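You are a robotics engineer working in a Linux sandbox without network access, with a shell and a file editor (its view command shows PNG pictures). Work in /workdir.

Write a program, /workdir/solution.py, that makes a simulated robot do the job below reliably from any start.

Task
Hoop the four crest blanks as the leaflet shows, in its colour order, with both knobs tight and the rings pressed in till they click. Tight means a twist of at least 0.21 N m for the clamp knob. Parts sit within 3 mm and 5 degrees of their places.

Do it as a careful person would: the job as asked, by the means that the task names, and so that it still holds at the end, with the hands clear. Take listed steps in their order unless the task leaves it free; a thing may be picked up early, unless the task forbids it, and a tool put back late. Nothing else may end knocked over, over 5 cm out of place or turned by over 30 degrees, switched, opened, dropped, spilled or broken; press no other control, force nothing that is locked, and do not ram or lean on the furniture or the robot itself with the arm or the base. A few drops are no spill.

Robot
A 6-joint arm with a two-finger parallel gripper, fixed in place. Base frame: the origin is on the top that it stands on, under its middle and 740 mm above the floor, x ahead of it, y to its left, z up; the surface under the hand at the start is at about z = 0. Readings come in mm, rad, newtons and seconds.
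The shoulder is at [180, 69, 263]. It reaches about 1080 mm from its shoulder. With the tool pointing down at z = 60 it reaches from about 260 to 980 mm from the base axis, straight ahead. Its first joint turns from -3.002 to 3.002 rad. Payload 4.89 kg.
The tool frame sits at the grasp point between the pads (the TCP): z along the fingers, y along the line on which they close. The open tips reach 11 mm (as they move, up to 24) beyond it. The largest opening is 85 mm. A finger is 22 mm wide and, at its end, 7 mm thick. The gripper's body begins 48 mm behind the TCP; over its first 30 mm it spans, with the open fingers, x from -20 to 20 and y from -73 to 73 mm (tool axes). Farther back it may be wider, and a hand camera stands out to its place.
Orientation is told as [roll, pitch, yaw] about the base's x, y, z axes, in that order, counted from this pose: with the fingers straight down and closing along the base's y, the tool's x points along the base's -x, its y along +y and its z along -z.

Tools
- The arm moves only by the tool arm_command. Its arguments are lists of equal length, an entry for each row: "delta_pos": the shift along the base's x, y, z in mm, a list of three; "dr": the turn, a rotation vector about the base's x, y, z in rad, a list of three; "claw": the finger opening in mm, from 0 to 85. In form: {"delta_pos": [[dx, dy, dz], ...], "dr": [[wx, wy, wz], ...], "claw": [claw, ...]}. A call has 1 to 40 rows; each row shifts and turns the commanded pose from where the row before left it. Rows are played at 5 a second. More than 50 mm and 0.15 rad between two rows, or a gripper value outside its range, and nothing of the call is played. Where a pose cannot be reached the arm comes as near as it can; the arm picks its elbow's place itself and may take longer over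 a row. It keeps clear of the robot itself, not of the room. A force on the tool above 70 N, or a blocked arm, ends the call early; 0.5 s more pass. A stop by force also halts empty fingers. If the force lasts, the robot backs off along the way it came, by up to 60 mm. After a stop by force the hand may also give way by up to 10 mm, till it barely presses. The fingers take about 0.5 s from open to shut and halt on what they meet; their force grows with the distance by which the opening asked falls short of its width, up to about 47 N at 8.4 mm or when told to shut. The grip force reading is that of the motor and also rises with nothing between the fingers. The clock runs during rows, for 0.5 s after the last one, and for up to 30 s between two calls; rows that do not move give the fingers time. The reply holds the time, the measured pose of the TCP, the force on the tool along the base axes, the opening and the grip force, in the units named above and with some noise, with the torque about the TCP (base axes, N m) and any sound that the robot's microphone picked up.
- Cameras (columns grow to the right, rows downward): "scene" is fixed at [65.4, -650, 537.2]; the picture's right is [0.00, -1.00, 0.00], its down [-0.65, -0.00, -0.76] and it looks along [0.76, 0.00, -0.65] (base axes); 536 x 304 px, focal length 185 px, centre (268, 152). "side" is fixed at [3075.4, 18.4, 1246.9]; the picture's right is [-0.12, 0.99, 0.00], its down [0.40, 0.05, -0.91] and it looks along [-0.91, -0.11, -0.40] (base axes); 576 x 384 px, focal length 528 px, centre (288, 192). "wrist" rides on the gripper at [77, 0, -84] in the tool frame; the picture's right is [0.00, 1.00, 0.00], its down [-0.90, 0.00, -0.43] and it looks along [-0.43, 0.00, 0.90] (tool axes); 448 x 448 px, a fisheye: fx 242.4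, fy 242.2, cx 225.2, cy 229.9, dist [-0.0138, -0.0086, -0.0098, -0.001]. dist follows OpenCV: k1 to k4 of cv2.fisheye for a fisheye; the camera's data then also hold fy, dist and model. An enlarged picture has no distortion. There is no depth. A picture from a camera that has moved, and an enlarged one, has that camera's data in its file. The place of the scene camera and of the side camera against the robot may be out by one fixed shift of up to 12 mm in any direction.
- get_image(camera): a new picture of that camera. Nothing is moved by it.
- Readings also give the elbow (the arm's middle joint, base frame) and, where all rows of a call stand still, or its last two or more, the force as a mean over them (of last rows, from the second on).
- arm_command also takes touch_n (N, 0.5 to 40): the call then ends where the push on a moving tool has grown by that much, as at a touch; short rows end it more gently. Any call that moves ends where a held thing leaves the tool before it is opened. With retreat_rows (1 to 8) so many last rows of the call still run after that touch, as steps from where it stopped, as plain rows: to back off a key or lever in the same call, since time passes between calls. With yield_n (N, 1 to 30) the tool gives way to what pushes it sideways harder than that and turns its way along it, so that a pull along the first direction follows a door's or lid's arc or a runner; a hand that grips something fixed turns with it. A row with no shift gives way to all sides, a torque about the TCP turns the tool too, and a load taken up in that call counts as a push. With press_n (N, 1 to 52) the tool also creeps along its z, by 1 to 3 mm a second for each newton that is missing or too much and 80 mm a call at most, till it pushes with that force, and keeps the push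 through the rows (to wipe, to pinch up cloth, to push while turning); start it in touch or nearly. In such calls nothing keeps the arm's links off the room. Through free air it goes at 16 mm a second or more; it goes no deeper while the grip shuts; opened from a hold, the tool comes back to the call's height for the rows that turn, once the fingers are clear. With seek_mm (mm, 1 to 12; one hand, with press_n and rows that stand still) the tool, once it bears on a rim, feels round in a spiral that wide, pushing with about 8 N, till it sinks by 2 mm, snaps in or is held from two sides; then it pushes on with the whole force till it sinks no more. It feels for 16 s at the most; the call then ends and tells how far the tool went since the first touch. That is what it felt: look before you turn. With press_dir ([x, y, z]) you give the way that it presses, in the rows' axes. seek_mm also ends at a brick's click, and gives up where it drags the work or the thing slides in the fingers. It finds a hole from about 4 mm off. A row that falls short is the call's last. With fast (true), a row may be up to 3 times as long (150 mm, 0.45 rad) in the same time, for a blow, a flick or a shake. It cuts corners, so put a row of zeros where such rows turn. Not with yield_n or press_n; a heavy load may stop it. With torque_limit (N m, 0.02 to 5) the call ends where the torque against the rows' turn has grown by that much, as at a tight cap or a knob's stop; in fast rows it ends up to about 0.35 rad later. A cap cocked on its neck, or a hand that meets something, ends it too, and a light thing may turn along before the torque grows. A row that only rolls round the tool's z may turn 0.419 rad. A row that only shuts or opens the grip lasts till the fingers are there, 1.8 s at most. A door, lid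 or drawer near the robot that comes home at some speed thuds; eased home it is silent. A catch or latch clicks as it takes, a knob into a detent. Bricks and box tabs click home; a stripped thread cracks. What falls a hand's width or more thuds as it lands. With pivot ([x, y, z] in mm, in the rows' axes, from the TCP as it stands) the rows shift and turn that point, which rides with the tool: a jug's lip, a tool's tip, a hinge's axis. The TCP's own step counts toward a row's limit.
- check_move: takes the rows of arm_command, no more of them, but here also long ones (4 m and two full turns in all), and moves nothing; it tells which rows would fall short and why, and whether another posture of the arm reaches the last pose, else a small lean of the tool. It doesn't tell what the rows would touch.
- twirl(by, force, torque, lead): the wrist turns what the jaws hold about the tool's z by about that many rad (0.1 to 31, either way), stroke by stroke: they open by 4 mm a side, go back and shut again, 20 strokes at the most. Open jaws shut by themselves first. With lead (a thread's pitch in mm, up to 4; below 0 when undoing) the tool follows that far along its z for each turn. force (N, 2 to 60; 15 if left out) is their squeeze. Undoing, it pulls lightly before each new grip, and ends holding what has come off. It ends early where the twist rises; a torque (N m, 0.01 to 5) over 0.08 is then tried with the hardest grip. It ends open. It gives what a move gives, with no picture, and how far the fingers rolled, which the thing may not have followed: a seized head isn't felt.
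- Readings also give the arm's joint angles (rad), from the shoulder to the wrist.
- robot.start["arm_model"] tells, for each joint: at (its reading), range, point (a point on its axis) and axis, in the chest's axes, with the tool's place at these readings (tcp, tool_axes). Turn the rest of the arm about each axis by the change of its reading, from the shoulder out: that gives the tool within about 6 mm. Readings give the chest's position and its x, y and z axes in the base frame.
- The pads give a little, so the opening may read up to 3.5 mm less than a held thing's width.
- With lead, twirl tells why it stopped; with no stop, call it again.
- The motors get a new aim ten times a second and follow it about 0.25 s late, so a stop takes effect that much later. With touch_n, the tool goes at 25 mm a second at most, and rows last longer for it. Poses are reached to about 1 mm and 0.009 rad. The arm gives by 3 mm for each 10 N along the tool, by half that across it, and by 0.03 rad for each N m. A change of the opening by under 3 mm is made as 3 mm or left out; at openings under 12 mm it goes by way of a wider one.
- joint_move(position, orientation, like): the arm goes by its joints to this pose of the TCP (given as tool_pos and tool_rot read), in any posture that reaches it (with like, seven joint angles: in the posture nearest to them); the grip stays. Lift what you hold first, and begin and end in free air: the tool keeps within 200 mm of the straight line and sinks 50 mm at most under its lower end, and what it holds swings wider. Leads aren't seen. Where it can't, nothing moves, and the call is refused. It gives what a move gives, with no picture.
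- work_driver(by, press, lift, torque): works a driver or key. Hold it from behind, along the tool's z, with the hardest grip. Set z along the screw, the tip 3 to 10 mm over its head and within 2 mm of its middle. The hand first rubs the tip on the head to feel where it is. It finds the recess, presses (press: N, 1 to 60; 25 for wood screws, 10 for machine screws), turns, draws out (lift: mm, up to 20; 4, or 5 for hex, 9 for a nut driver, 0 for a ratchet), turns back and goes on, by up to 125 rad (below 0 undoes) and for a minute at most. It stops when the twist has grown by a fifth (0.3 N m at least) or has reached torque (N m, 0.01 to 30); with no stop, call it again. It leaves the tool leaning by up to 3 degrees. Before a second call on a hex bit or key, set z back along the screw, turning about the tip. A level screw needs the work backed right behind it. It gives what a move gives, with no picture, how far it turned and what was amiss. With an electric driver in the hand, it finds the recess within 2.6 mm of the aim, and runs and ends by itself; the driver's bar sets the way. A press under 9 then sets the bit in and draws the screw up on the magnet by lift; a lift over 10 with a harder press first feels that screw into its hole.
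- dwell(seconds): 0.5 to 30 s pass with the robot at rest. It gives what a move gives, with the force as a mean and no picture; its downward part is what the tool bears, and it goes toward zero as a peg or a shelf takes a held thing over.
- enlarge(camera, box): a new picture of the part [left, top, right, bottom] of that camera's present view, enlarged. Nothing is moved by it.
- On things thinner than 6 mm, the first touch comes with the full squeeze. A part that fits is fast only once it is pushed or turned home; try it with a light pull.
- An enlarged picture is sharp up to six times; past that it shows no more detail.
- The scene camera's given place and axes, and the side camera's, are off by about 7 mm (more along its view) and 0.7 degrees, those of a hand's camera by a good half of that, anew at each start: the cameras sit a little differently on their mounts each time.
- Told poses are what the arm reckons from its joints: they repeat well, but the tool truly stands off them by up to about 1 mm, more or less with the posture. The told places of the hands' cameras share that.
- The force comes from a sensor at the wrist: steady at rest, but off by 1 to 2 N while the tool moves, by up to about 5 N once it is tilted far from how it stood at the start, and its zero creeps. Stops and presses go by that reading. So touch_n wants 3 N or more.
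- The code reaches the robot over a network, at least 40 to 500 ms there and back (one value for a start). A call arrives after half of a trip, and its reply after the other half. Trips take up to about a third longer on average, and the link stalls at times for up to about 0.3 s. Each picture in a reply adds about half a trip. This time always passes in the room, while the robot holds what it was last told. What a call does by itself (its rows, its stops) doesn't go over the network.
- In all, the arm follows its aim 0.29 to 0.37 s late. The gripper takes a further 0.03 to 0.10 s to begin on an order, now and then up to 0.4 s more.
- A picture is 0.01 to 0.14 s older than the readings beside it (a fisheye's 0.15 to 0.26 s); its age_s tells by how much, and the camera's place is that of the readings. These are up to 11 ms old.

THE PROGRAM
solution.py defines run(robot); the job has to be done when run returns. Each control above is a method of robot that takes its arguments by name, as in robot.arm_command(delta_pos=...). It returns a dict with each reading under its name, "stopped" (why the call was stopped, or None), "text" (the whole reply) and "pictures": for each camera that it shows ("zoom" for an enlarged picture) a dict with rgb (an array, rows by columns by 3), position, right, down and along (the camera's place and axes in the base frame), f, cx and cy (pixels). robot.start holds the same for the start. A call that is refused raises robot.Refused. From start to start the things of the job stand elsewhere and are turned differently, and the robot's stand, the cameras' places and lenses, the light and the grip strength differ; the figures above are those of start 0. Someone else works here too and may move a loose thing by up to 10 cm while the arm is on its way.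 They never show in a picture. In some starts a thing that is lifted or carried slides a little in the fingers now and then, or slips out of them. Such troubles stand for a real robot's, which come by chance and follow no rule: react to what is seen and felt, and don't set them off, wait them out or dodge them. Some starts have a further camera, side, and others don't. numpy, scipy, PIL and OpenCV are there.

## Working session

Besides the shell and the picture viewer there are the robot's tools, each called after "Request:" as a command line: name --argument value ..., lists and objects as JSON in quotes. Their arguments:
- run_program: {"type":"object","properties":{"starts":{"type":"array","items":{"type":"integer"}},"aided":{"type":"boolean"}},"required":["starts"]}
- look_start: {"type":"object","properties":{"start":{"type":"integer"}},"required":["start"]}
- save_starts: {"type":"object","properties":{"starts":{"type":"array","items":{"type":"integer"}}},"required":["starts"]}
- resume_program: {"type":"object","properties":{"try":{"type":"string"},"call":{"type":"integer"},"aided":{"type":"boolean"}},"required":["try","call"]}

Start 0 reads:
t: 0.0
tool_pos: [461.5, -426.9, 335.6]
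tool_rot: [-0.002, 0.0, -0.002]
ft_force: [0.0, 0.0, 0.0]
ft_torque: [0.0, 0.0, 0.0]
width: 85.3
finger_force: 0.1
joint angles: [-1.045, 0.216, 0.0, 1.614, 1.833, 1.573, -1.044]
elbow: [112.1, -74.9, 678.0]
chest position: [0.1, -0.0, 262.9]
chest axes: [[1.0, 0.0, 0.0], [0.0, 1.0, 0.0], [0.0, 0.0, 1.0]]
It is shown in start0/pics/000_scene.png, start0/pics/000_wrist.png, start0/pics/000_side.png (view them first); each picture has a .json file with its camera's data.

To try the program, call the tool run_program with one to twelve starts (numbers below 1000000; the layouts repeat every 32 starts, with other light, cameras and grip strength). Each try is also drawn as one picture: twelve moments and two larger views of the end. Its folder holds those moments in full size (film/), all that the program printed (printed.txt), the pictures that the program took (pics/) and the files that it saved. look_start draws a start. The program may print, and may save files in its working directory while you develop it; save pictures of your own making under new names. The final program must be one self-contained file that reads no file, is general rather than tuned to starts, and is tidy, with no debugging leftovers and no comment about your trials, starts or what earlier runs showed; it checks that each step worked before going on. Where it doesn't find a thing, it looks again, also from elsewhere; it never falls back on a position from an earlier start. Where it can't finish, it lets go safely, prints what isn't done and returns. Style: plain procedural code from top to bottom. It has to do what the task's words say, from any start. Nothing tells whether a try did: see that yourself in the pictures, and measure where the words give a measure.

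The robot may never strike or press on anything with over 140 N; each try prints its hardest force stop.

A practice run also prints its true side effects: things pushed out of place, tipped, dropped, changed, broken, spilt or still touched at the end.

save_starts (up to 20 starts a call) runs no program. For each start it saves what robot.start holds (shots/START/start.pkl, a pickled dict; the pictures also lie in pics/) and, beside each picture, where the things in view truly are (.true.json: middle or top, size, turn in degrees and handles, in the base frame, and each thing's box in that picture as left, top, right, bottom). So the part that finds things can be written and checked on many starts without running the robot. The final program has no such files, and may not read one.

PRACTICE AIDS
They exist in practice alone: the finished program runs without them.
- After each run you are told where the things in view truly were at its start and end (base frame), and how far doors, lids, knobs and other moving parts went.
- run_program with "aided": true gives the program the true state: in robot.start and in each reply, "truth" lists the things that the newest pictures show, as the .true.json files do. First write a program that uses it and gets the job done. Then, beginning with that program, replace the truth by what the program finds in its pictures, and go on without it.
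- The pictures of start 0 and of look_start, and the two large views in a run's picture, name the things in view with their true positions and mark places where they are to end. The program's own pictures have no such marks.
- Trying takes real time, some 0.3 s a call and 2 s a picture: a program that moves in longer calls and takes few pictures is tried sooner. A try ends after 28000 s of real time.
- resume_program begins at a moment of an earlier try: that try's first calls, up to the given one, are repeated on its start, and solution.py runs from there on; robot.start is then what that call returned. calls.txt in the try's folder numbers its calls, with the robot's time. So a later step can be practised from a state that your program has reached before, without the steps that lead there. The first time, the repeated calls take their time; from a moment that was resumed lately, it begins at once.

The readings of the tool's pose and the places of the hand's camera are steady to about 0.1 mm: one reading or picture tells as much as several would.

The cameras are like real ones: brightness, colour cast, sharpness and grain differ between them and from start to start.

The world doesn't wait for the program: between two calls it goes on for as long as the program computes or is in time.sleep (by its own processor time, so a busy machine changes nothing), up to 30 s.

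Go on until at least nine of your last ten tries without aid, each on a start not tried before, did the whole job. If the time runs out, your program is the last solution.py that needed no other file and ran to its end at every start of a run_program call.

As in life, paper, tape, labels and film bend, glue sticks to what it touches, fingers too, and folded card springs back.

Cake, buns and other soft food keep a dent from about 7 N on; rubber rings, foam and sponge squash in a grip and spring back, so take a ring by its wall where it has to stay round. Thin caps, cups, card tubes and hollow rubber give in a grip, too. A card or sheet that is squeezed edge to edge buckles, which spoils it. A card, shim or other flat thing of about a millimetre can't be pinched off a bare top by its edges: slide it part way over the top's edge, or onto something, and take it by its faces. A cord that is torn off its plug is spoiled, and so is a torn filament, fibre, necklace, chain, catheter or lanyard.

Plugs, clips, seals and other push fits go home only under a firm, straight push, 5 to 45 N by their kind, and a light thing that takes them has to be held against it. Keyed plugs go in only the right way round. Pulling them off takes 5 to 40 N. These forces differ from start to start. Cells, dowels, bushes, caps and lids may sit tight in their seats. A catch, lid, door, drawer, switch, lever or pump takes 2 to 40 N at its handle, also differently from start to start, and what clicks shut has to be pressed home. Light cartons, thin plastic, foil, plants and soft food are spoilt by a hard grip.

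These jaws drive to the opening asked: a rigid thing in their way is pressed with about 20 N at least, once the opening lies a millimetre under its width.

```bash
cd /workdir; ls -laR . | head -50; cat start0/pics/*.json; nproc; free -g; python3 -c "import cv2, scipy, numpy; print(cv2.__version__, scipy.__version__, numpy.__version__)"
```

```text
.:
total 16
drwxr-xr-x  4 agent agent 4096 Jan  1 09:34 .
drwxr-xr-x 22 root  root  4096 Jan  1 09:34 ..
drwxr-xr-x  2 agent agent 4096 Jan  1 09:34 pics
drwxr-xr-x  3 agent agent 4096 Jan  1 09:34 start0

./pics:
total 8
drwxr-xr-x 2 agent agent 4096 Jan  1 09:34 .
drwxr-xr-x 4 agent agent 4096 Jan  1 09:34 ..

./start0:
total 12
drwxr-xr-x 3 agent agent 4096 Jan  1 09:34 .
drwxr-xr-x 4 agent agent 4096 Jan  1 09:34 ..
drwxr-xr-x 2 agent agent 4096 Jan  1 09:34 pics

./start0/pics:
total 940
drwxr-xr-x 2 agent agent   4096 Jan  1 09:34 .
drwxr-xr-x 3 agent agent   4096 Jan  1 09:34 ..
-rw-r--r-- 1 agent agent    192 Jan  1  1970 000_scene.json
-rw-r--r-- 1 agent agent 273190 Jan  1  1970 000_scene.png
-rw-r--r-- 1 agent agent    195 Jan  1  1970 000_side.json
-rw-r--r-- 1 agent agent 334842 Jan  1  1970 000_side.png
-rw-r--r-- 1 agent agent    272 Jan  1  1970 000_wrist.json
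-rw-r--r-- 1 agent agent 331275 Jan  1  1970 000_wrist.png
{"position": [65.4, -650.0, 537.2], "right": [0.0007, -1.0, 0.0], "down": [-0.6458, -0.0005, -0.7635], "along": [0.7635, 0.0006, -0.6458], "f": 184.8, "cx": 268.0, "cy": 152.0, "age_s": 0.076}{"position": [3075.4, 18.4, 1246.9], "right": [-0.1188, 0.9929, 0.0], "down": [0.4009, 0.048, -0.9149], "along": [-0.9084, -0.1087, -0.4037], "f": 527.5, "cx": 288.0, "cy": 192.0, "age_s": 0.087}{"position": [384.5, -426.1, 419.5], "right": [0.0023, 1.0, -0.002], "down": [0.9024, -0.0012, 0.4309], "along": [0.4309, -0.0028, -0.9024], "f": 242.4, "cx": 225.2, "cy": 229.9, "fy": 242.2, "dist": [-0.0138, -0.0086, -0.0098, -0.001], "model": "fisheye", "age_s": 0.235}2
               total        used        free      shared  buff/cache   available
Mem:               3           0           3           0           0           3
Swap:              0           0           0
4.12.0 1.16.1 2.3.5
```

View /workdir/start0/pics/000_scene.png

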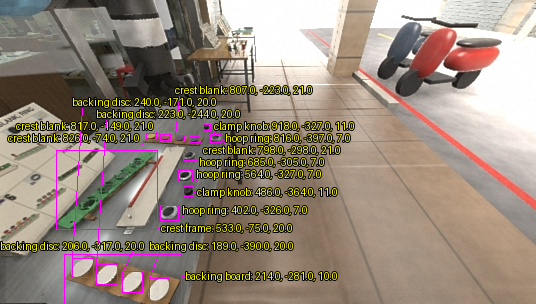

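View /workdir/start0/pics/000_wrist.png

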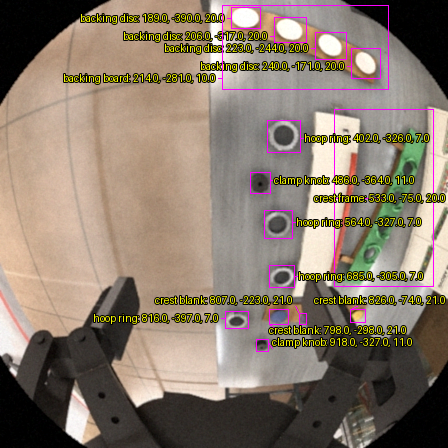

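View /workdir/start0/pics/000_side.png

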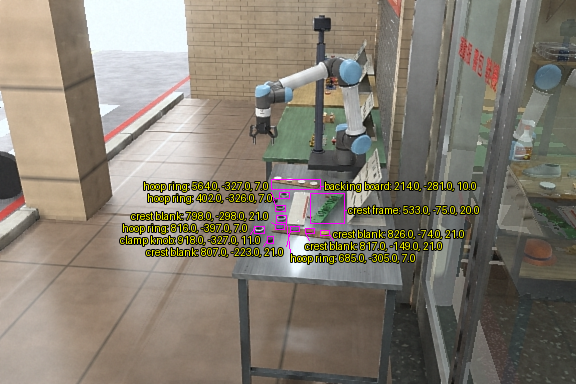

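Request:
save_starts --starts '[0,1,2,3,4,5,6,7,8,9,10,11,12,13,14,15]'

```text
shots/0: start.pkl, pics/000_scene.true.json, pics/000_wrist.true.json, pics/000_side.true.json
shots/1: start.pkl, pics/000_scene.true.json, pics/000_wrist.true.json, pics/000_side.true.json
shots/2: start.pkl, pics/000_scene.true.json, pics/000_wrist.true.json, pics/000_side.true.json
shots/3: start.pkl, pics/000_scene.true.json, pics/000_wrist.true.json, pics/000_side.true.json
shots/4: start.pkl, pics/000_scene.true.json, pics/000_wrist.true.json, pics/000_side.true.json
shots/5: start.pkl, pics/000_scene.true.json, pics/000_wrist.true.json, pics/000_side.true.json
shots/6: start.pkl, pics/000_scene.true.json, pics/000_wrist.true.json, pics/000_side.true.json
shots/7: start.pkl, pics/000_scene.true.json, pics/000_wrist.true.json, pics/000_side.true.json
shots/8: start.pkl, pics/000_scene.true.json, pics/000_wrist.true.json, pics/000_side.true.json
shots/9: start.pkl, pics/000_scene.true.json, pics/000_wrist.true.json, pics/000_side.true.json
shots/10: start.pkl, pics/000_scene.true.json, pics/000_wrist.true.json, pics/000_side.true.json
shots/11: start.pkl, pics/000_scene.true.json, pics/000_wrist.true.json, pics/000_side.true.json
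shots/12: start.pkl, pics/000_scene.true.json, pics/000_wrist.true.json, pics/000_side.true.json
shots/13: start.pkl, pics/000_scene.true.json, pics/000_wrist.true.json, pics/000_side.true.json
shots/14: start.pkl, pics/000_scene.true.json, pics/000_wrist.true.json, pics/000_side.true.json
shots/15: start.pkl, pics/000_scene.true.json, pics/000_wrist.true.json, pics/000_side.true.json
```

```bash
cd /workdir; ls -R shots/0; for c in scene wrist side; do echo $c; cat shots/0/pics/000_$c.true.json; echo; done; python3 -c "
import pickle
s=pickle.load(open('shots/0/start.pkl','rb'))
for k,v in s.items():
    if k=='pictures':
        for c,p in v.items(): print(c,{a:(b.shape if a=='rgb' else b) for a,b in p.items()})
    else: print(k,':',v)
"
```

```text
shots/0:
pics
start.pkl

shots/0/pics:
000_scene.json
000_scene.png
000_scene.true.json
000_side.json
000_side.png
000_side.true.json
000_wrist.json
000_wrist.png
000_wrist.true.json
scene
{"time_s": 0.0, "things": [{"name": "crest frame", "centre": [533.0, -75.0, 20.0], "size": [372.0, 58.0, 15.0], "yaw": 163.0, "tilt": 0, "foot_top_z": [12.0, 27.0], "box": [56, 150, 157, 229]}, {"name": "backing disc", "centre": [189.0, -390.0, 20.0], "size": [44.0, 44.0, 2.0], "yaw": -13.0, "tilt": 0, "foot_top_z": [19.0, 21.0], "box": [149, 278, 169, 301]}, {"name": "crest blank", "centre": [817.0, -149.0, 21.0], "size": [44.0, 44.0, 3.0], "yaw": -7.0, "tilt": 0, "foot_top_z": [19.0, 22.0], "box": [160, 134, 170, 140]}, {"name": "backing disc", "centre": [206.0, -317.0, 20.0], "size": [44.0, 44.0, 2.0], "yaw": -13.0, "tilt": 0, "foot_top_z": [19.0, 21.0], "box": [122, 271, 142, 292]}, {"name": "crest blank", "centre": [798.0, -298.0, 21.0], "size": [44.0, 44.0, 3.0], "yaw": -7.0, "tilt": 0, "foot_top_z": [19.0, 22.0], "box": [189, 136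, 199, 142]}, {"name": "backing disc", "centre": [223.0, -244.0, 20.0], "size": [44.0, 44.0, 2.0], "yaw": -13.0, "tilt": 0, "foot_top_z": [19.0, 21.0], "box": [96, 264, 117, 284]}, {"name": "crest blank", "centre": [826.0, -74.0, 21.0], "size": [44.0, 44.0, 3.0], "yaw": -7.0, "tilt": 0, "foot_top_z": [19.0, 22.0], "box": [146, 133, 156, 139]}, {"name": "backing disc", "centre": [240.0, -171.0, 20.0], "size": [44.0, 44.0, 2.0], "yaw": -13.0, "tilt": 0, "foot_top_z": [19.0, 21.0], "box": [72, 258, 93, 277]}, {"name": "crest blank", "centre": [807.0, -223.0, 21.0], "size": [44.0, 44.0, 3.0], "yaw": -7.0, "tilt": 0, "foot_top_z": [19.0, 22.0], "box": [175, 135, 184, 141]}, {"name": "clamp knob", "centre": [486.0, -364.0, 11.0], "size": [32.0, 32.0, 22.0], "yaw": -105.0, "tilt": 0, "foot_top_z": [0.0, 22.0], "box": [183, 186, 193, 196]}, {"name": "clamp knob", "centre": [918.0, -327.0, 11.0], "size": [32.0, 32.0, 22.0], "yaw": -78.0, "tilt": 0, "foot_top_z": [0.0, 22.0], "box": [203, 124, 210, 130]}, {"name": "hoop ring", "centre": [402.0, -326.0, 7.0], "size": [52.0, 52.0, 15.0], "yaw": -15.0, "tilt": 0, "foot_top_z": [0.0, 15.0], "box": [160, 205, 178, 220]}, {"name": "hoop ring", "centre": [564.0, -327.0, 7.0], "size": [52.0, 52.0, 15.0], "yaw": 20.0, "tilt": 0, "foot_top_z": [0.0, 15.0], "box": [178, 170, 192, 181]}, {"name": "hoop ring", "centre": [816.0, -397.0, 7.0], "size": [52.0, 52.0, 15.0], "yaw": -83.0, "tilt": 0, "foot_top_z": [0.0, 15.0], "box": [210, 134, 221, 142]}, {"name": "hoop ring", "centre": [685.0, -305.0, 7.0], "size": [52.0, 52.0, 15.0], "yaw": 127.0, "tilt": 0, "foot_top_z": [0.0, 15.0], "box": [183, 151, 195, 160]}, {"name": "backing board", "centre": [214.0, -281.0, 10.0], "size": [60.0, 290.0, 19.0], "yaw": -13.0, "tilt": 0, "foot_top_z": [0.0, 19.0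], "box": [64, 254, 181, 304]}]}
wrist
{"time_s": 0.0, "things": [{"name": "crest frame", "centre": [533.0, -75.0, 20.0], "size": [372.0, 58.0, 15.0], "yaw": 163.0, "tilt": 0, "foot_top_z": [12.0, 27.0], "box": [334, 109, 433, 286]}, {"name": "backing disc", "centre": [189.0, -390.0, 20.0], "size": [44.0, 44.0, 2.0], "yaw": -13.0, "tilt": 0, "foot_top_z": [19.0, 21.0], "box": [231, 7, 260, 28]}, {"name": "crest blank", "centre": [817.0, -149.0, 21.0], "size": [44.0, 44.0, 3.0], "yaw": -7.0, "tilt": 0, "foot_top_z": [19.0, 22.0]}, {"name": "backing disc", "centre": [206.0, -317.0, 20.0], "size": [44.0, 44.0, 2.0], "yaw": -13.0, "tilt": 0, "foot_top_z": [19.0, 21.0], "box": [274, 17, 306, 42]}, {"name": "crest blank", "centre": [798.0, -298.0, 21.0], "size": [44.0, 44.0, 3.0], "yaw": -7.0, "tilt": 0, "foot_top_z": [19.0, 22.0], "box": [269, 309, 288, 324]}, {"name": "backing disc", "centre": [223.0, -244.0, 20.0], "size": [44.0, 44.0, 2.0], "yaw": -13.0, "tilt": 0, "foot_top_z": [19.0, 21.0], "box": [315, 32, 346, 59]}, {"name": "crest blank", "centre": [826.0, -74.0, 21.0], "size": [44.0, 44.0, 3.0], "yaw": -7.0, "tilt": 0, "foot_top_z": [19.0, 22.0], "box": [350, 309, 365, 322]}, {"name": "backing disc", "centre": [240.0, -171.0, 20.0], "size": [44.0, 44.0, 2.0], "yaw": -13.0, "tilt": 0, "foot_top_z": [19.0, 21.0], "box": [351, 48, 380, 78]}, {"name": "crest blank", "centre": [807.0, -223.0, 21.0], "size": [44.0, 44.0, 3.0], "yaw": -7.0, "tilt": 0, "foot_top_z": [19.0, 22.0], "box": [299, 313, 306, 324]}, {"name": "clamp knob", "centre": [486.0, -364.0, 11.0], "size": [32.0, 32.0, 22.0], "yaw": -105.0, "tilt": 0, "foot_top_z": [0.0, 22.0], "box": [250, 172, 270, 193]}, {"name": "clamp knob", "centre": [918.0, -327.0, 11.0], "size": [32.0, 32.0, 22.0], "yaw": -78.0, "tilt":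 0, "foot_top_z": [0.0, 22.0], "box": [256, 339, 268, 351]}, {"name": "hoop ring", "centre": [402.0, -326.0, 7.0], "size": [52.0, 52.0, 15.0], "yaw": -15.0, "tilt": 0, "foot_top_z": [0.0, 15.0], "box": [267, 120, 300, 152]}, {"name": "hoop ring", "centre": [564.0, -327.0, 7.0], "size": [52.0, 52.0, 15.0], "yaw": 20.0, "tilt": 0, "foot_top_z": [0.0, 15.0], "box": [264, 210, 292, 238]}, {"name": "hoop ring", "centre": [816.0, -397.0, 7.0], "size": [52.0, 52.0, 15.0], "yaw": -83.0, "tilt": 0, "foot_top_z": [0.0, 15.0], "box": [225, 311, 248, 328]}, {"name": "hoop ring", "centre": [685.0, -305.0, 7.0], "size": [52.0, 52.0, 15.0], "yaw": 127.0, "tilt": 0, "foot_top_z": [0.0, 15.0], "box": [269, 265, 294, 287]}, {"name": "backing board", "centre": [214.0, -281.0, 10.0], "size": [60.0, 290.0, 19.0], "yaw": -13.0, "tilt": 0, "foot_top_z": [0.0, 19.0], "box": [222, 5, 388, 89]}]}
side
{"time_s": 0.0, "things": [{"name": "crest frame", "centre": [533.0, -75.0, 20.0], "size": [372.0, 58.0, 15.0], "yaw": 163.0, "tilt": 0, "foot_top_z": [12.0, 27.0], "box": [310, 193, 344, 223]}, {"name": "backing disc", "centre": [189.0, -390.0, 20.0], "size": [44.0, 44.0, 2.0], "yaw": -13.0, "tilt": 0, "foot_top_z": [19.0, 21.0]}, {"name": "crest blank", "centre": [817.0, -149.0, 21.0], "size": [44.0, 44.0, 3.0], "yaw": -7.0, "tilt": 0, "foot_top_z": [19.0, 22.0], "box": [305, 228, 314, 233]}, {"name": "backing disc", "centre": [206.0, -317.0, 20.0], "size": [44.0, 44.0, 2.0], "yaw": -13.0, "tilt": 0, "foot_top_z": [19.0, 21.0]}, {"name": "crest blank", "centre": [798.0, -298.0, 21.0], "size": [44.0, 44.0, 3.0], "yaw": -7.0, "tilt": 0, "foot_top_z": [19.0, 22.0], "box": [275, 224, 284, 229]}, {"name": "backing disc", "centre": [223.0, -244.0, 20.0], "size": [44.0, 44.0, 2.0], "yaw": -13.0, "tilt":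 0, "foot_top_z": [19.0, 21.0]}, {"name": "crest blank", "centre": [826.0, -74.0, 21.0], "size": [44.0, 44.0, 3.0], "yaw": -7.0, "tilt": 0, "foot_top_z": [19.0, 22.0], "box": [320, 230, 329, 235]}, {"name": "backing disc", "centre": [240.0, -171.0, 20.0], "size": [44.0, 44.0, 2.0], "yaw": -13.0, "tilt": 0, "foot_top_z": [19.0, 21.0]}, {"name": "crest blank", "centre": [807.0, -223.0, 21.0], "size": [44.0, 44.0, 3.0], "yaw": -7.0, "tilt": 0, "foot_top_z": [19.0, 22.0], "box": [290, 226, 299, 231]}, {"name": "clamp knob", "centre": [486.0, -364.0, 11.0], "size": [32.0, 32.0, 22.0], "yaw": -105.0, "tilt": 0, "foot_top_z": [0.0, 22.0]}, {"name": "clamp knob", "centre": [918.0, -327.0, 11.0], "size": [32.0, 32.0, 22.0], "yaw": -78.0, "tilt": 0, "foot_top_z": [0.0, 22.0], "box": [267, 236, 273, 243]}, {"name": "hoop ring", "centre": [402.0, -326.0, 7.0], "size": [52.0, 52.0, 15.0], "yaw": -15.0, "tilt": 0, "foot_top_z": [0.0, 15.0], "box": [279, 192, 289, 198]}, {"name": "hoop ring", "centre": [564.0, -327.0, 7.0], "size": [52.0, 52.0, 15.0], "yaw": 20.0, "tilt": 0, "foot_top_z": [0.0, 15.0], "box": [275, 205, 285, 211]}, {"name": "hoop ring", "centre": [816.0, -397.0, 7.0], "size": [52.0, 52.0, 15.0], "yaw": -83.0, "tilt": 0, "foot_top_z": [0.0, 15.0], "box": [254, 226, 264, 233]}, {"name": "hoop ring", "centre": [685.0, -305.0, 7.0], "size": [52.0, 52.0, 15.0], "yaw": 127.0, "tilt": 0, "foot_top_z": [0.0, 15.0], "box": [276, 215, 286, 222]}, {"name": "backing board", "centre": [214.0, -281.0, 10.0], "size": [60.0, 290.0, 19.0], "yaw": -13.0, "tilt": 0, "foot_top_z": [0.0, 19.0], "box": [271, 179, 320, 189]}]}
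stopped : None
text : t: 0.0
tool_pos: [461.5, -426.9, 335.6]
tool_rot: [-0.002, 0.0, -0.002]
ft_force: [0.0, 0.0, 0.0]
ft_torque: [0.0, 0.0, 0.0]
width: 85.3
finger_force: 0.1
joint angles: [-1.045, 0.216, 0.0, 1.614, 1.833, 1.573, -1.044]
elbow: [112.1, -74.9, 678.0]
chest position: [0.1, -0.0, 262.9]
chest axes: [[1.0, 0.0, 0.0], [0.0, 1.0, 0.0], [0.0, 0.0, 1.0]]
t : 0.0
tool_pos : [461.5, -426.9, 335.6]
tool_rot : [-0.002, 0.0, -0.002]
ft_force : [0.0, 0.0, 0.0]
ft_torque : [0.0, 0.0, 0.0]
width : 85.3
finger_force : 0.1
joint angles : [-1.045, 0.216, 0.0, 1.614, 1.833, 1.573, -1.044]
elbow : [112.1, -74.9, 678.0]
chest position : [0.1, -0.0, 262.9]
chest axes : [[1.0, 0.0, 0.0], [0.0, 1.0, 0.0], [0.0, 0.0, 1.0]]
scene {'position': array([  65.4, -650. ,  537.2]), 'right': array([ 7.e-04, -1.e+00,  0.e+00]), 'down': array([-6.458e-01, -5.000e-04, -7.635e-01]), 'along': array([ 7.635e-01,  6.000e-04, -6.458e-01]), 'f': 184.8, 'cx': 268.0, 'cy': 152.0, 'age_s': 0.076, 'rgb': (304, 536, 3)}
wrist {'position': array([ 384.5, -426.1,  419.5]), 'right': array([ 0.0023,  1.    , -0.002 ]), 'down': array([ 0.9024, -0.0012,  0.4309]), 'along': array([ 0.4309, -0.0028, -0.9024]), 'f': 242.4, 'cx': 225.2, 'cy': 229.9, 'fy': 242.2, 'dist': array([-0.0138, -0.0086, -0.0098, -0.001 ]), 'model': 'fisheye', 'age_s': 0.235, 'rgb': (448, 448, 3)}
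side {'position': array([3075.4,   18.4, 1246.9]), 'right': array([-0.1188,  0.9929,  0.    ]), 'down': array([ 0.4009,  0.048 , -0.9149]), 'along': array([-0.9084, -0.1087, -0.4037]), 'f': 527.5, 'cx': 288.0, 'cy': 192.0, 'age_s': 0.087, 'rgb': (384, 576, 3)}
arm_model : {'at': [-1.04632, 0.21642, 0.0, 1.6146, 1.83312, 1.57184, -1.04406], 'range': [[-2.96706, 2.96706], [-1.65806, 1.95477], [0.0, 0.0], [0.03491, 2.86234], [-1.15192, 4.76475], [-2.96706, 2.96706], [-3.05433, 3.05433]], 'point': [[60.0, 0.0, 0.0], [179.4, 69.1, 0.0], [179.4, 69.1, 0.0], [111.8, -75.5, 415.1], [301.5, -403.3, 314.2], [411.4, -339.7, 314.2], [461.5, -426.5, 214.4]], 'axis': [[0.0, 0.0, 1.0], [0.8656, 0.5008, 0.0], [0.0, 0.0, 0.0], [0.8656, 0.5008, 0.0], [-0.8656, -0.5008, 0.0], [-0.5008, 0.8656, -0.002], [0.0002, -0.0022, -1.0]], 'slides': [False, False, False, False, False, False, False], 'tcp': [461.5, -426.8, 72.4], 'tool_axes': [[-1.0, 0.0023, -0.0002], [0.0023, 1.0, -0.0022], [0.0002, -0.0022, -1.0]]}
```

```bash
cd /workdir; mkdir -p v; python3 -c "
import cv2,numpy as np
ims=[cv2.imread(f'shots/{i}/pics/000_scene.png') for i in range(16)]
print([i.shape for i in ims])
g=np.vstack([np.hstack(ims[r*3:r*3+3]) for r in range(4)])
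cv2.imwrite('v/scenes.png',g)
ims=[cv2.imread(f'shots/{i}/pics/000_wrist.png') for i in range(16)]
g=np.vstack([np.hstack(ims[r*4:r*4+4]) for r in range(3)])
cv2.imwrite('v/wrists.png',g)
"
python3 - <<'E'
import json,pickle
for i in range(16):
    s=pickle.load(open(f'/workdir/shots/{i}/start.pkl','rb'))
    th={}
    for c in s['pictures']:
        for t in json.load(open(f'/workdir/shots/{i}/pics/000_{c}.true.json'))['things']:
            th[(t['name'],tuple(t['centre']))]=t
    print(i,s['tool_pos'],s['tool_rot'],list(s['pictures']),s['pictures']['scene']['position'],s['pictures']['scene']['along'])
    for k in sorted(th): print('    ',k,th[k]['size'],th[k]['yaw'])
E
```

```text
[(304, 536, 3), (304, 536, 3), (304, 536, 3), (304, 536, 3), (304, 536, 3), (304, 536, 3), (304, 536, 3), (304, 536, 3), (304, 536, 3), (304, 536, 3), (304, 536, 3), (304, 536, 3), (304, 536, 3), (304, 536, 3), (304, 536, 3), (304, 536, 3)]
0 [461.5, -426.9, 335.6] [-0.002, 0.0, -0.002] ['scene', 'wrist', 'side'] [  65.4 -650.   537.2] [ 7.635e-01  6.000e-04 -6.458e-01]
     ('backing board', (214.0, -281.0, 10.0)) [60.0, 290.0, 19.0] -13.0
     ('backing disc', (189.0, -390.0, 20.0)) [44.0, 44.0, 2.0] -13.0
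     ('backing disc', (206.0, -317.0, 20.0)) [44.0, 44.0, 2.0] -13.0
     ('backing disc', (223.0, -244.0, 20.0)) [44.0, 44.0, 2.0] -13.0
     ('backing disc', (240.0, -171.0, 20.0)) [44.0, 44.0, 2.0] -13.0
     ('clamp knob', (486.0, -364.0, 11.0)) [32.0, 32.0, 22.0] -105.0
     ('clamp knob', (918.0, -327.0, 11.0)) [32.0, 32.0, 22.0] -78.0
     ('crest blank', (798.0, -298.0, 21.0)) [44.0, 44.0, 3.0] -7.0
     ('crest blank', (807.0, -223.0, 21.0)) [44.0, 44.0, 3.0] -7.0
     ('crest blank', (817.0, -149.0, 21.0)) [44.0, 44.0, 3.0] -7.0
     ('crest blank', (826.0, -74.0, 21.0)) [44.0, 44.0, 3.0] -7.0
     ('crest frame', (533.0, -75.0, 20.0)) [372.0, 58.0, 15.0] 163.0
     ('hoop ring', (402.0, -326.0, 7.0)) [52.0, 52.0, 15.0] -15.0
     ('hoop ring', (564.0, -327.0, 7.0)) [52.0, 52.0, 15.0] 20.0
     ('hoop ring', (685.0, -305.0, 7.0)) [52.0, 52.0, 15.0] 127.0
     ('hoop ring', (816.0, -397.0, 7.0)) [52.0, 52.0, 15.0] -83.0
1 [125.0, -581.8, 282.2] [0.0, 0.0, 0.0] ['scene', 'wrist', 'side'] [ 227.3 -646.   531.9] [ 0.3612  0.1998 -0.9108]
     ('backing disc', (164.0, -865.0, 20.0)) [44.0, 44.0, 2.0] 94.0
     ('backing disc', (239.0, -860.0, 20.0)) [44.0, 44.0, 2.0] 94.0
     ('backing disc', (314.0, -856.0, 20.0)) [44.0, 44.0, 2.0] 94.0
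     ('backing disc', (389.0, -851.0, 20.0)) [44.0, 44.0, 2.0] 94.0
     ('clamp knob', (380.0, -138.0, 11.0)) [32.0, 32.0, 22.0] 57.0
     ('clamp knob', (402.0, -586.0, 11.0)) [32.0, 32.0, 22.0] -127.0
     ('crest blank', (123.0, -291.0, 21.0)) [44.0, 44.0, 3.0] 96.0
     ('crest blank', (197.0, -283.0, 21.0)) [44.0, 44.0, 3.0] 96.0
     ('crest blank', (272.0, -276.0, 21.0)) [44.0, 44.0, 3.0] 96.0
     ('crest blank', (346.0, -268.0, 21.0)) [44.0, 44.0, 3.0] 96.0
     ('crest frame', (165.0, -602.0, 20.0)) [372.0, 58.0, 15.0] -99.0
     ('hoop ring', (405.0, -437.0, 7.0)) [52.0, 52.0, 15.0] -97.0
     ('hoop ring', (408.0, -747.0, 7.0)) [52.0, 52.0, 15.0] 145.0
     ('hoop ring', (491.0, -606.0, 7.0)) [52.0, 52.0, 15.0] -26.0
     ('hoop ring', (491.0, -412.0, 7.0)) [52.0, 52.0, 15.0] 15.0
     ('hooping leaflet', (-37.0, -642.0, 133.0)) [420.0, 193.0, 265.0] 90.0
2 [617.6, 209.3, 352.5] [-0.002, -0.002, -0.004] ['scene', 'wrist', 'side'] [ -148.9 -1698.    803.7] [ 0.354   0.8698 -0.3436]
     ('backing disc', (263.0, -62.0, 20.0)) [44.0, 44.0, 2.0] 49.0
     ('backing disc', (319.0, -111.0, 20.0)) [44.0, 44.0, 2.0] 49.0
     ('backing disc', (375.0, -161.0, 20.0)) [44.0, 44.0, 2.0] 49.0
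     ('backing disc', (431.0, -211.0, 20.0)) [44.0, 44.0, 2.0] 49.0
     ('clamp knob', (511.0, -172.0, 11.0)) [32.0, 32.0, 22.0] -124.0
     ('clamp knob', (779.0, 219.0, 11.0)) [32.0, 32.0, 22.0] 152.0
     ('crest blank', (694.0, 433.0, 21.0)) [44.0, 44.0, 3.0] 46.0
     ('crest blank', (748.0, 381.0, 21.0)) [44.0, 44.0, 3.0] 46.0
     ('crest blank', (802.0, 328.0, 21.0)) [44.0, 44.0, 3.0] 46.0
     ('crest blank', (855.0, 276.0, 21.0)) [44.0, 44.0, 3.0] 46.0
     ('crest frame', (449.0, 214.0, 20.0)) [372.0, 58.0, 15.0] -136.0
     ('frame rest', (495.0, 243.0, 6.0)) [284.0, 70.0, 12.0] 51.0
     ('hoop ring', (218.0, -203.0, 7.0)) [52.0, 52.0, 15.0] 172.0
     ('hoop ring', (556.0, -5.0, 7.0)) [52.0, 52.0, 15.0] -66.0
     ('hoop ring', (663.0, 9.0, 7.0)) [52.0, 52.0, 15.0] -89.0
     ('hoop ring', (734.0, 166.0, 7.0)) [52.0, 52.0, 15.0] -148.0
3 [319.0, -484.7, 315.7] [0.0, 0.0, 0.0] ['scene', 'wrist', 'side'] [ 399.1 -488.9  693.4] [-0.046   0.5463 -0.8363]
     ('backing board', (236.0, -271.0, 10.0)) [60.0, 290.0, 19.0] 0.0
     ('backing disc', (236.0, -383.0, 20.0)) [44.0, 44.0, 2.0] 0.0
     ('backing disc', (236.0, -308.0, 20.0)) [44.0, 44.0, 2.0] 0.0
     ('backing disc', (236.0, -233.0, 20.0)) [44.0, 44.0, 2.0] 0.0
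     ('backing disc', (237.0, -158.0, 20.0)) [44.0, 44.0, 2.0] 0.0
     ('clamp knob', (312.0, -189.0, 11.0)) [32.0, 32.0, 22.0] 24.0
     ('clamp knob', (471.0, -354.0, 11.0)) [32.0, 32.0, 22.0] -12.0
     ('crest blank', (857.0, -375.0, 21.0)) [44.0, 44.0, 3.0] -18.0
     ('crest blank', (881.0, -304.0, 21.0)) [44.0, 44.0, 3.0] -18.0
     ('crest blank', (904.0, -233.0, 21.0)) [44.0, 44.0, 3.0] -18.0
     ('crest blank', (928.0, -162.0, 21.0)) [44.0, 44.0, 3.0] -18.0
     ('crest frame', (556.0, -147.0, 19.0)) [372.0, 58.0, 15.0] 164.0
     ('hoop ring', (333.0, -345.0, 7.0)) [52.0, 52.0, 15.0] -47.0
     ('hoop ring', (580.0, -436.0, 7.0)) [52.0, 52.0, 15.0] 3.0
     ('hoop ring', (681.0, -441.0, 7.0)) [52.0, 52.0, 15.0] 154.0
     ('hoop ring', (772.0, -420.0, 7.0)) [52.0, 52.0, 15.0] 11.0
4 [335.9, -323.9, 314.2] [0.0, 0.002, 0.005] ['scene', 'wrist', 'side'] [  892.7 -2409.1   894.9] [-0.2901  0.8802 -0.3755]
     ('backing disc', (214.0, -877.0, 20.0)) [44.0, 44.0, 2.0] 80.0
     ('backing disc', (288.0, -890.0, 20.0)) [44.0, 44.0, 2.0] 80.0
     ('backing disc', (362.0, -902.0, 20.0)) [44.0, 44.0, 2.0] 80.0
     ('backing disc', (436.0, -914.0, 20.0)) [44.0, 44.0, 2.0] 80.0
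     ('blank board', (319.0, -254.0, 10.0)) [60.0, 290.0, 19.0] 84.0
     ('clamp knob', (151.0, -791.0, 11.0)) [32.0, 32.0, 22.0] -171.0
     ('clamp knob', (499.0, -518.0, 11.0)) [32.0, 32.0, 22.0] 106.0
     ('crest blank', (207.0, -243.0, 21.0)) [44.0, 44.0, 3.0] 84.0
     ('crest blank', (282.0, -250.0, 21.0)) [44.0, 44.0, 3.0] 84.0
     ('crest blank', (357.0, -258.0, 21.0)) [44.0, 44.0, 3.0] 84.0
     ('crest blank', (431.0, -265.0, 21.0)) [44.0, 44.0, 3.0] 84.0
     ('crest frame', (159.0, -526.0, 16.0)) [372.0, 58.0, 15.0] 88.0
     ('hoop ring', (305.0, -792.0, 7.0)) [52.0, 52.0, 15.0] 91.0
     ('hoop ring', (399.0, -579.0, 7.0)) [52.0, 52.0, 15.0] -44.0
     ('hoop ring', (455.0, -686.0, 7.0)) [52.0, 52.0, 15.0] 36.0
     ('hoop ring', (474.0, -392.0, 7.0)) [52.0, 52.0, 15.0] 103.0
5 [-178.2, 498.1, 344.1] [0.0, 0.0, 0.0] ['scene', 'wrist', 'side'] [ 985.5 1570.6  685.8] [-0.6176 -0.6661 -0.4181]
     ('backing disc', (313.0, 888.0, 20.0)) [44.0, 44.0, 2.0] -140.0
     ('backing disc', (361.0, 830.0, 20.0)) [44.0, 44.0, 2.0] -140.0
     ('backing disc', (409.0, 772.0, 20.0)) [44.0, 44.0, 2.0] -140.0
     ('backing disc', (457.0, 715.0, 20.0)) [44.0, 44.0, 2.0] -140.0
     ('blank board', (-98.0, 430.0, 10.0)) [60.0, 290.0, 19.0] -106.0
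     ('clamp knob', (77.0, 671.0, 11.0)) [32.0, 32.0, 22.0] -72.0
     ('clamp knob', (424.0, 876.0, 11.0)) [32.0, 32.0, 22.0] -66.0
     ('crest blank', (-206.0, 461.0, 21.0)) [44.0, 44.0, 3.0] -106.0
     ('crest blank', (-134.0, 440.0, 21.0)) [44.0, 44.0, 3.0] -106.0
     ('crest blank', (-62.0, 420.0, 21.0)) [44.0, 44.0, 3.0] -106.0
     ('crest blank', (11.0, 400.0, 21.0)) [44.0, 44.0, 3.0] -106.0
     ('crest frame', (234.0, 578.0, 20.0)) [372.0, 58.0, 15.0] -136.0
     ('hoop ring', (-33.0, 609.0, 7.0)) [52.0, 52.0, 15.0] -140.0
     ('hoop ring', (37.0, 735.0, 7.0)) [52.0, 52.0, 15.0] 161.0
     ('hoop ring', (89.0, 814.0, 7.0)) [52.0, 52.0, 15.0] -49.0
     ('hoop ring', (162.0, 755.0, 7.0)) [52.0, 52.0, 15.0] -96.0
6 [-48.2, 625.0, 282.9] [0.002, 0.0, -0.002] ['scene', 'wrist', 'side'] [218.4 652.1 690.3] [-0.0808  0.1059 -0.9911]
     ('backing disc', (357.0, 854.0, 20.0)) [44.0, 44.0, 2.0] -158.0
     ('backing disc', (385.0, 785.0, 20.0)) [44.0, 44.0, 2.0] -158.0
     ('backing disc', (414.0, 715.0, 20.0)) [44.0, 44.0, 2.0] -158.0
     ('backing disc', (442.0, 646.0, 20.0)) [44.0, 44.0, 2.0] -158.0
     ('blank board', (-96.0, 421.0, 10.0)) [60.0, 290.0, 19.0] -128.0
     ('clamp knob', (-93.0, 538.0, 11.0)) [32.0, 32.0, 22.0] 88.0
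     ('clamp knob', (20.0, 587.0, 11.0)) [32.0, 32.0, 22.0] 82.0
     ('crest blank', (-185.0, 491.0, 21.0)) [44.0, 44.0, 3.0] -128.0
     ('crest blank', (-126.0, 445.0, 21.0)) [44.0, 44.0, 3.0] -128.0
     ('crest blank', (-67.0, 398.0, 21.0)) [44.0, 44.0, 3.0] -128.0
     ('crest blank', (-8.0, 352.0, 21.0)) [44.0, 44.0, 3.0] -128.0
     ('crest frame', (242.0, 453.0, 18.0)) [372.0, 58.0, 15.0] 48.0
     ('hoop ring', (-59.0, 682.0, 7.0)) [52.0, 52.0, 15.0] 47.0
     ('hoop ring', (80.0, 648.0, 7.0)) [52.0, 52.0, 15.0] 167.0
     ('hoop ring', (143.0, 852.0, 7.0)) [52.0, 52.0, 15.0] -45.0
     ('hoop ring', (183.0, 748.0, 7.0)) [52.0, 52.0, 15.0] -149.0
7 [518.0, 49.5, 277.4] [0.0, 0.002, 0.0] ['scene', 'wrist', 'side'] [-922.5 -243.   649.8] [ 0.9326 -0.0436 -0.3583]
     ('backing disc', (166.0, -404.0, 20.0)) [44.0, 44.0, 2.0] -19.0
     ('backing disc', (190.0, -333.0, 20.0)) [44.0, 44.0, 2.0] -19.0
     ('backing disc', (214.0, -262.0, 20.0)) [44.0, 44.0, 2.0] -19.0
     ('backing disc', (238.0, -191.0, 20.0)) [44.0, 44.0, 2.0] -19.0
     ('clamp knob', (323.0, -374.0, 11.0)) [32.0, 32.0, 22.0] 105.0
     ('clamp knob', (918.0, -211.0, 11.0)) [32.0, 32.0, 22.0] -76.0
     ('crest blank', (800.0, -408.0, 21.0)) [44.0, 44.0, 3.0] 0.0
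     ('crest blank', (800.0, -333.0, 21.0)) [44.0, 44.0, 3.0] 0.0
     ('crest blank', (800.0, -258.0, 21.0)) [44.0, 44.0, 3.0] 0.0
     ('crest blank', (800.0, -183.0, 21.0)) [44.0, 44.0, 3.0] 0.0
     ('crest frame', (563.0, -170.0, 20.0)) [372.0, 58.0, 15.0] 174.0
     ('hoop ring', (434.0, -346.0, 7.0)) [52.0, 52.0, 15.0] -97.0
     ('hoop ring', (545.0, -446.0, 7.0)) [52.0, 52.0, 15.0] 118.0
     ('hoop ring', (556.0, -350.0, 7.0)) [52.0, 52.0, 15.0] -178.0
     ('hoop ring', (694.0, -346.0, 7.0)) [52.0, 52.0, 15.0] 173.0
     ('hooping leaflet', (478.0, -2.0, 133.0)) [420.0, 193.0, 265.0] 0.0
8 [394.4, -316.4, 333.2] [0.0, 0.0, 0.0] ['scene', 'wrist', 'side'] [  62.6 -641.9  536.8] [ 0.6261  0.4034 -0.6673]
     ('backing board', (251.0, -312.0, 10.0)) [60.0, 290.0, 19.0] -1.0
     ('backing disc', (250.0, -425.0, 20.0)) [44.0, 44.0, 2.0] -1.0
     ('backing disc', (251.0, -350.0, 20.0)) [44.0, 44.0, 2.0] -1.0
     ('backing disc', (252.0, -275.0, 20.0)) [44.0, 44.0, 2.0] -1.0
     ('backing disc', (253.0, -200.0, 20.0)) [44.0, 44.0, 2.0] -1.0
     ('clamp knob', (111.0, -301.0, 11.0)) [32.0, 32.0, 22.0] -43.0
     ('clamp knob', (958.0, -263.0, 11.0)) [32.0, 32.0, 22.0] -65.0
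     ('crest blank', (856.0, -427.0, 21.0)) [44.0, 44.0, 3.0] -2.0
     ('crest blank', (859.0, -352.0, 21.0)) [44.0, 44.0, 3.0] -2.0
     ('crest blank', (861.0, -277.0, 21.0)) [44.0, 44.0, 3.0] -2.0
     ('crest blank', (863.0, -202.0, 21.0)) [44.0, 44.0, 3.0] -2.0
     ('crest frame', (608.0, -181.0, 20.0)) [372.0, 58.0, 15.0] 5.0
     ('hoop ring', (336.0, -446.0, 7.0)) [52.0, 52.0, 15.0] -90.0
     ('hoop ring', (460.0, -388.0, 7.0)) [52.0, 52.0, 15.0] -95.0
     ('hoop ring', (540.0, -355.0, 7.0)) [52.0, 52.0, 15.0] 34.0
     ('hoop ring', (746.0, -398.0, 7.0)) [52.0, 52.0, 15.0] 55.0
9 [274.0, 504.8, 292.4] [0.0, 0.0, 0.002] ['scene', 'wrist', 'side'] [396.5 638.  534.4] [-0.172  -0.5907 -0.7883]
     ('backing disc', (853.0, 449.0, 20.0)) [44.0, 44.0, 2.0] -175.0
     ('backing disc', (860.0, 374.0, 20.0)) [44.0, 44.0, 2.0] -175.0
     ('backing disc', (866.0, 299.0, 20.0)) [44.0, 44.0, 2.0] -175.0
     ('backing disc', (873.0, 225.0, 20.0)) [44.0, 44.0, 2.0] -175.0
     ('blank board', (206.0, 340.0, 10.0)) [60.0, 290.0, 19.0] -173.0
     ('clamp knob', (401.0, 479.0, 11.0)) [32.0, 32.0, 22.0] 35.0
     ('clamp knob', (666.0, 420.0, 11.0)) [32.0, 32.0, 22.0] -19.0
     ('crest blank', (192.0, 452.0, 21.0)) [44.0, 44.0, 3.0] -173.0
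     ('crest blank', (201.0, 377.0, 21.0)) [44.0, 44.0, 3.0] -173.0
     ('crest blank', (211.0, 303.0, 21.0)) [44.0, 44.0, 3.0] -173.0
     ('crest blank', (220.0, 228.0, 21.0)) [44.0, 44.0, 3.0] -173.0
     ('crest frame', (620.0, 227.0, 20.0)) [372.0, 58.0, 15.0] 20.0
     ('hoop ring', (308.0, 456.0, 7.0)) [52.0, 52.0, 15.0] -43.0
     ('hoop ring', (392.0, 407.0, 7.0)) [52.0, 52.0, 15.0] -2.0
     ('hoop ring', (514.0, 423.0, 7.0)) [52.0, 52.0, 15.0] 140.0
     ('hoop ring', (625.0, 156.0, 7.0)) [52.0, 52.0, 15.0] 103.0
10 [463.0, -33.2, 246.3] [0.0, 0.0, 0.0] ['scene', 'wrist', 'side'] [ 222.  -489.2  693.4] [ 0.0988  0.5348 -0.8392]
     ('backing disc', (302.0, -276.0, 20.0)) [44.0, 44.0, 2.0] -1.0
     ('backing disc', (303.0, -201.0, 20.0)) [44.0, 44.0, 2.0] -1.0
     ('backing disc', (304.0, -126.0, 20.0)) [44.0, 44.0, 2.0] -1.0
     ('backing disc', (305.0, -51.0, 20.0)) [44.0, 44.0, 2.0] -1.0
     ('clamp knob', (245.0, -350.0, 11.0)) [32.0, 32.0, 22.0] 13.0
     ('clamp knob', (523.0, -417.0, 11.0)) [32.0, 32.0, 22.0] -131.0
     ('crest blank', (841.0, -121.0, 21.0)) [44.0, 44.0, 3.0] 12.0
     ('crest blank', (857.0, -195.0, 21.0)) [44.0, 44.0, 3.0] 12.0
     ('crest blank', (873.0, -268.0, 21.0)) [44.0, 44.0, 3.0] 12.0
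     ('crest blank', (889.0, -341.0, 21.0)) [44.0, 44.0, 3.0] 12.0
     ('crest frame', (584.0, -88.0, 16.0)) [372.0, 58.0, 15.0] 178.0
     ('frame rest', (524.0, -122.0, 6.0)) [284.0, 70.0, 12.0] -1.0
     ('hoop ring', (470.0, -328.0, 7.0)) [52.0, 52.0, 15.0] -17.0
     ('hoop ring', (617.0, -317.0, 7.0)) [52.0, 52.0, 15.0] 5.0
     ('hoop ring', (749.0, -398.0, 7.0)) [52.0, 52.0, 15.0] 2.0
     ('hoop ring', (751.0, -314.0, 7.0)) [52.0, 52.0, 15.0] -57.0
11 [472.5, -308.9, 294.8] [0.002, 0.002, -0.002] ['scene', 'wrist', 'side'] [ 405.1 -646.3  691.1] [ 0.2524  0.1794 -0.9508]
     ('backing disc', (183.0, -427.0, 20.0)) [44.0, 44.0, 2.0] -4.0
     ('backing disc', (188.0, -352.0, 20.0)) [44.0, 44.0, 2.0] -4.0
     ('backing disc', (193.0, -277.0, 20.0)) [44.0, 44.0, 2.0] -4.0
     ('backing disc', (198.0, -202.0, 20.0)) [44.0, 44.0, 2.0] -4.0
     ('clamp knob', (571.0, -340.0, 11.0)) [32.0, 32.0, 22.0] 99.0
     ('clamp knob', (807.0, -440.0, 11.0)) [32.0, 32.0, 22.0] -164.0
     ('crest blank', (781.0, -77.0, 21.0)) [44.0, 44.0, 3.0] 24.0
     ('crest blank', (811.0, -145.0, 21.0)) [44.0, 44.0, 3.0] 24.0
     ('crest blank', (841.0, -214.0, 21.0)) [44.0, 44.0, 3.0] 24.0
     ('crest blank', (871.0, -283.0, 21.0)) [44.0, 44.0, 3.0] 24.0
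     ('crest frame', (510.0, -179.0, 20.0)) [372.0, 58.0, 15.0] 7.0
     ('frame rest', (510.0, -179.0, 6.0)) [284.0, 70.0, 12.0] 7.0
     ('hoop ring', (285.0, -352.0, 7.0)) [52.0, 52.0, 15.0] -176.0
     ('hoop ring', (404.0, -396.0, 7.0)) [52.0, 52.0, 15.0] -93.0
     ('hoop ring', (488.0, -369.0, 7.0)) [52.0, 52.0, 15.0] 43.0
     ('hoop ring', (687.0, -392.0, 7.0)) [52.0, 52.0, 15.0] -74.0
12 [363.9, -256.9, 249.8] [0.0, 0.0, 0.0] ['scene', 'wrist', 'side'] [ 228.6 -650.4  532.1] [ 0.4256 -0.0225 -0.9046]
     ('backing disc', (111.0, -895.0, 20.0)) [44.0, 44.0, 2.0] 96.0
     ('backing disc', (186.0, -887.0, 20.0)) [44.0, 44.0, 2.0] 96.0
     ('backing disc', (260.0, -880.0, 20.0)) [44.0, 44.0, 2.0] 96.0
     ('backing disc', (335.0, -872.0, 20.0)) [44.0, 44.0, 2.0] 96.0
     ('blank board', (315.0, -268.0, 10.0)) [60.0, 290.0, 19.0] 91.0
     ('clamp knob', (275.0, -154.0, 11.0)) [32.0, 32.0, 22.0] -7.0
     ('clamp knob', (444.0, -654.0, 11.0)) [32.0, 32.0, 22.0] 179.0
     ('crest blank', (203.0, -270.0, 21.0)) [44.0, 44.0, 3.0] 91.0
     ('crest blank', (278.0, -268.0, 21.0)) [44.0, 44.0, 3.0] 91.0
     ('crest blank', (353.0, -267.0, 21.0)) [44.0, 44.0, 3.0] 91.0
     ('crest blank', (428.0, -266.0, 21.0)) [44.0, 44.0, 3.0] 91.0
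     ('crest frame', (202.0, -549.0, 20.0)) [372.0, 58.0, 15.0] -95.0
     ('hoop ring', (412.0, -554.0, 7.0)) [52.0, 52.0, 15.0] 175.0
     ('hoop ring', (464.0, -870.0, 7.0)) [52.0, 52.0, 15.0] 77.0
     ('hoop ring', (479.0, -388.0, 7.0)) [52.0, 52.0, 15.0] -132.0
     ('hoop ring', (486.0, -745.0, 7.0)) [52.0, 52.0, 15.0] -64.0
13 [460.8, -138.9, 266.7] [-0.002, 0.0, 0.0] ['scene', 'wrist', 'side'] [231.8 491.4 536.4] [ 0.5858 -0.4271 -0.6887]
     ('backing disc', (305.0, -752.0, 20.0)) [44.0, 44.0, 2.0] 87.0
     ('backing disc', (380.0, -756.0, 20.0)) [44.0, 44.0, 2.0] 87.0
     ('backing disc', (455.0, -761.0, 20.0)) [44.0, 44.0, 2.0] 87.0
     ('backing disc', (529.0, -765.0, 20.0)) [44.0, 44.0, 2.0] 87.0
     ('blank board', (381.0, -168.0, 10.0)) [60.0, 290.0, 19.0] 99.0
     ('clamp knob', (309.0, -861.0, 11.0)) [32.0, 32.0, 22.0] 126.0
     ('clamp knob', (559.0, -307.0, 11.0)) [32.0, 32.0, 22.0] -170.0
     ('crest blank', (270.0, -184.0, 21.0)) [44.0, 44.0, 3.0] 99.0
     ('crest blank', (344.0, -173.0, 21.0)) [44.0, 44.0, 3.0] 99.0
     ('crest blank', (418.0, -162.0, 21.0)) [44.0, 44.0, 3.0] 99.0
     ('crest blank', (492.0, -151.0, 21.0)) [44.0, 44.0, 3.0] 99.0
     ('crest frame', (281.0, -466.0, 17.0)) [372.0, 58.0, 15.0] 87.0
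     ('hoop ring', (448.0, -582.0, 7.0)) [52.0, 52.0, 15.0] 102.0
     ('hoop ring', (461.0, -297.0, 7.0)) [52.0, 52.0, 15.0] -84.0
     ('hoop ring', (502.0, -381.0, 7.0)) [52.0, 52.0, 15.0] -37.0
     ('hoop ring', (542.0, -533.0, 7.0)) [52.0, 52.0, 15.0] 61.0
14 [515.7, -195.2, 279.3] [0.0, 0.0, 0.003] ['scene', 'wrist', 'side'] [401.5 635.  536.9] [ 0.0783 -0.7412 -0.6667]
     ('backing board', (399.0, -68.0, 10.0)) [60.0, 290.0, 19.0] 58.0
     ('backing disc', (304.0, -8.0, 20.0)) [44.0, 44.0, 2.0] 58.0
     ('backing disc', (368.0, -48.0, 20.0)) [44.0, 44.0, 2.0] 58.0
     ('backing disc', (431.0, -88.0, 20.0)) [44.0, 44.0, 2.0] 58.0
     ('backing disc', (494.0, -128.0, 20.0)) [44.0, 44.0, 2.0] 58.0
     ('clamp knob', (656.0, 44.0, 11.0)) [32.0, 32.0, 22.0] 138.0
     ('clamp knob', (952.0, 409.0, 11.0)) [32.0, 32.0, 22.0] -122.0
     ('crest blank', (701.0, 540.0, 21.0)) [44.0, 44.0, 3.0] 41.0
     ('crest blank', (750.0, 484.0, 21.0)) [44.0, 44.0, 3.0] 41.0
     ('crest blank', (800.0, 428.0, 21.0)) [44.0, 44.0, 3.0] 41.0
     ('crest blank', (850.0, 372.0, 21.0)) [44.0, 44.0, 3.0] 41.0
     ('crest frame', (556.0, 257.0, 20.0)) [372.0, 58.0, 15.0] -143.0
     ('hoop ring', (580.0, 11.0, 7.0)) [52.0, 52.0, 15.0] -63.0
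     ('hoop ring', (721.0, 115.0, 7.0)) [52.0, 52.0, 15.0] -122.0
     ('hoop ring', (750.0, 1.0, 7.0)) [52.0, 52.0, 15.0] -7.0
     ('hoop ring', (760.0, 199.0, 7.0)) [52.0, 52.0, 15.0] -140.0
15 [576.3, -33.7, 341.6] [0.0, 0.0, 0.0] ['scene', 'wrist', 'side'] [ 397.6 -633.6  538.8] [-0.1217  0.8133 -0.5689]
     ('backing disc', (182.0, -342.0, 20.0)) [44.0, 44.0, 2.0] -24.0
     ('backing disc', (212.0, -274.0, 20.0)) [44.0, 44.0, 2.0] -24.0
     ('backing disc', (243.0, -206.0, 20.0)) [44.0, 44.0, 2.0] -24.0
     ('backing disc', (274.0, -137.0, 20.0)) [44.0, 44.0, 2.0] -24.0
     ('clamp knob', (507.0, -43.0, 11.0)) [32.0, 32.0, 22.0] 147.0
     ('clamp knob', (673.0, -365.0, 11.0)) [32.0, 32.0, 22.0] 158.0
     ('crest blank', (860.0, -94.0, 21.0)) [44.0, 44.0, 3.0] 17.0
     ('crest blank', (882.0, -166.0, 21.0)) [44.0, 44.0, 3.0] 17.0
     ('crest blank', (904.0, -237.0, 21.0)) [44.0, 44.0, 3.0] 17.0
     ('crest blank', (927.0, -309.0, 21.0)) [44.0, 44.0, 3.0] 17.0
     ('crest frame', (614.0, -140.0, 20.0)) [372.0, 58.0, 15.0] -2.0
     ('hoop ring', (319.0, -42.0, 7.0)) [52.0, 52.0, 15.0] 120.0
     ('hoop ring', (397.0, -325.0, 7.0)) [52.0, 52.0, 15.0] 0.0
     ('hoop ring', (573.0, -324.0, 7.0)) [52.0, 52.0, 15.0] 51.0
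     ('hoop ring', (750.0, -408.0, 7.0)) [52.0, 52.0, 15.0] 4.0
     ('hooping leaflet', (478.0, 131.0, 133.0)) [420.0, 193.0, 265.0] -1.0
```

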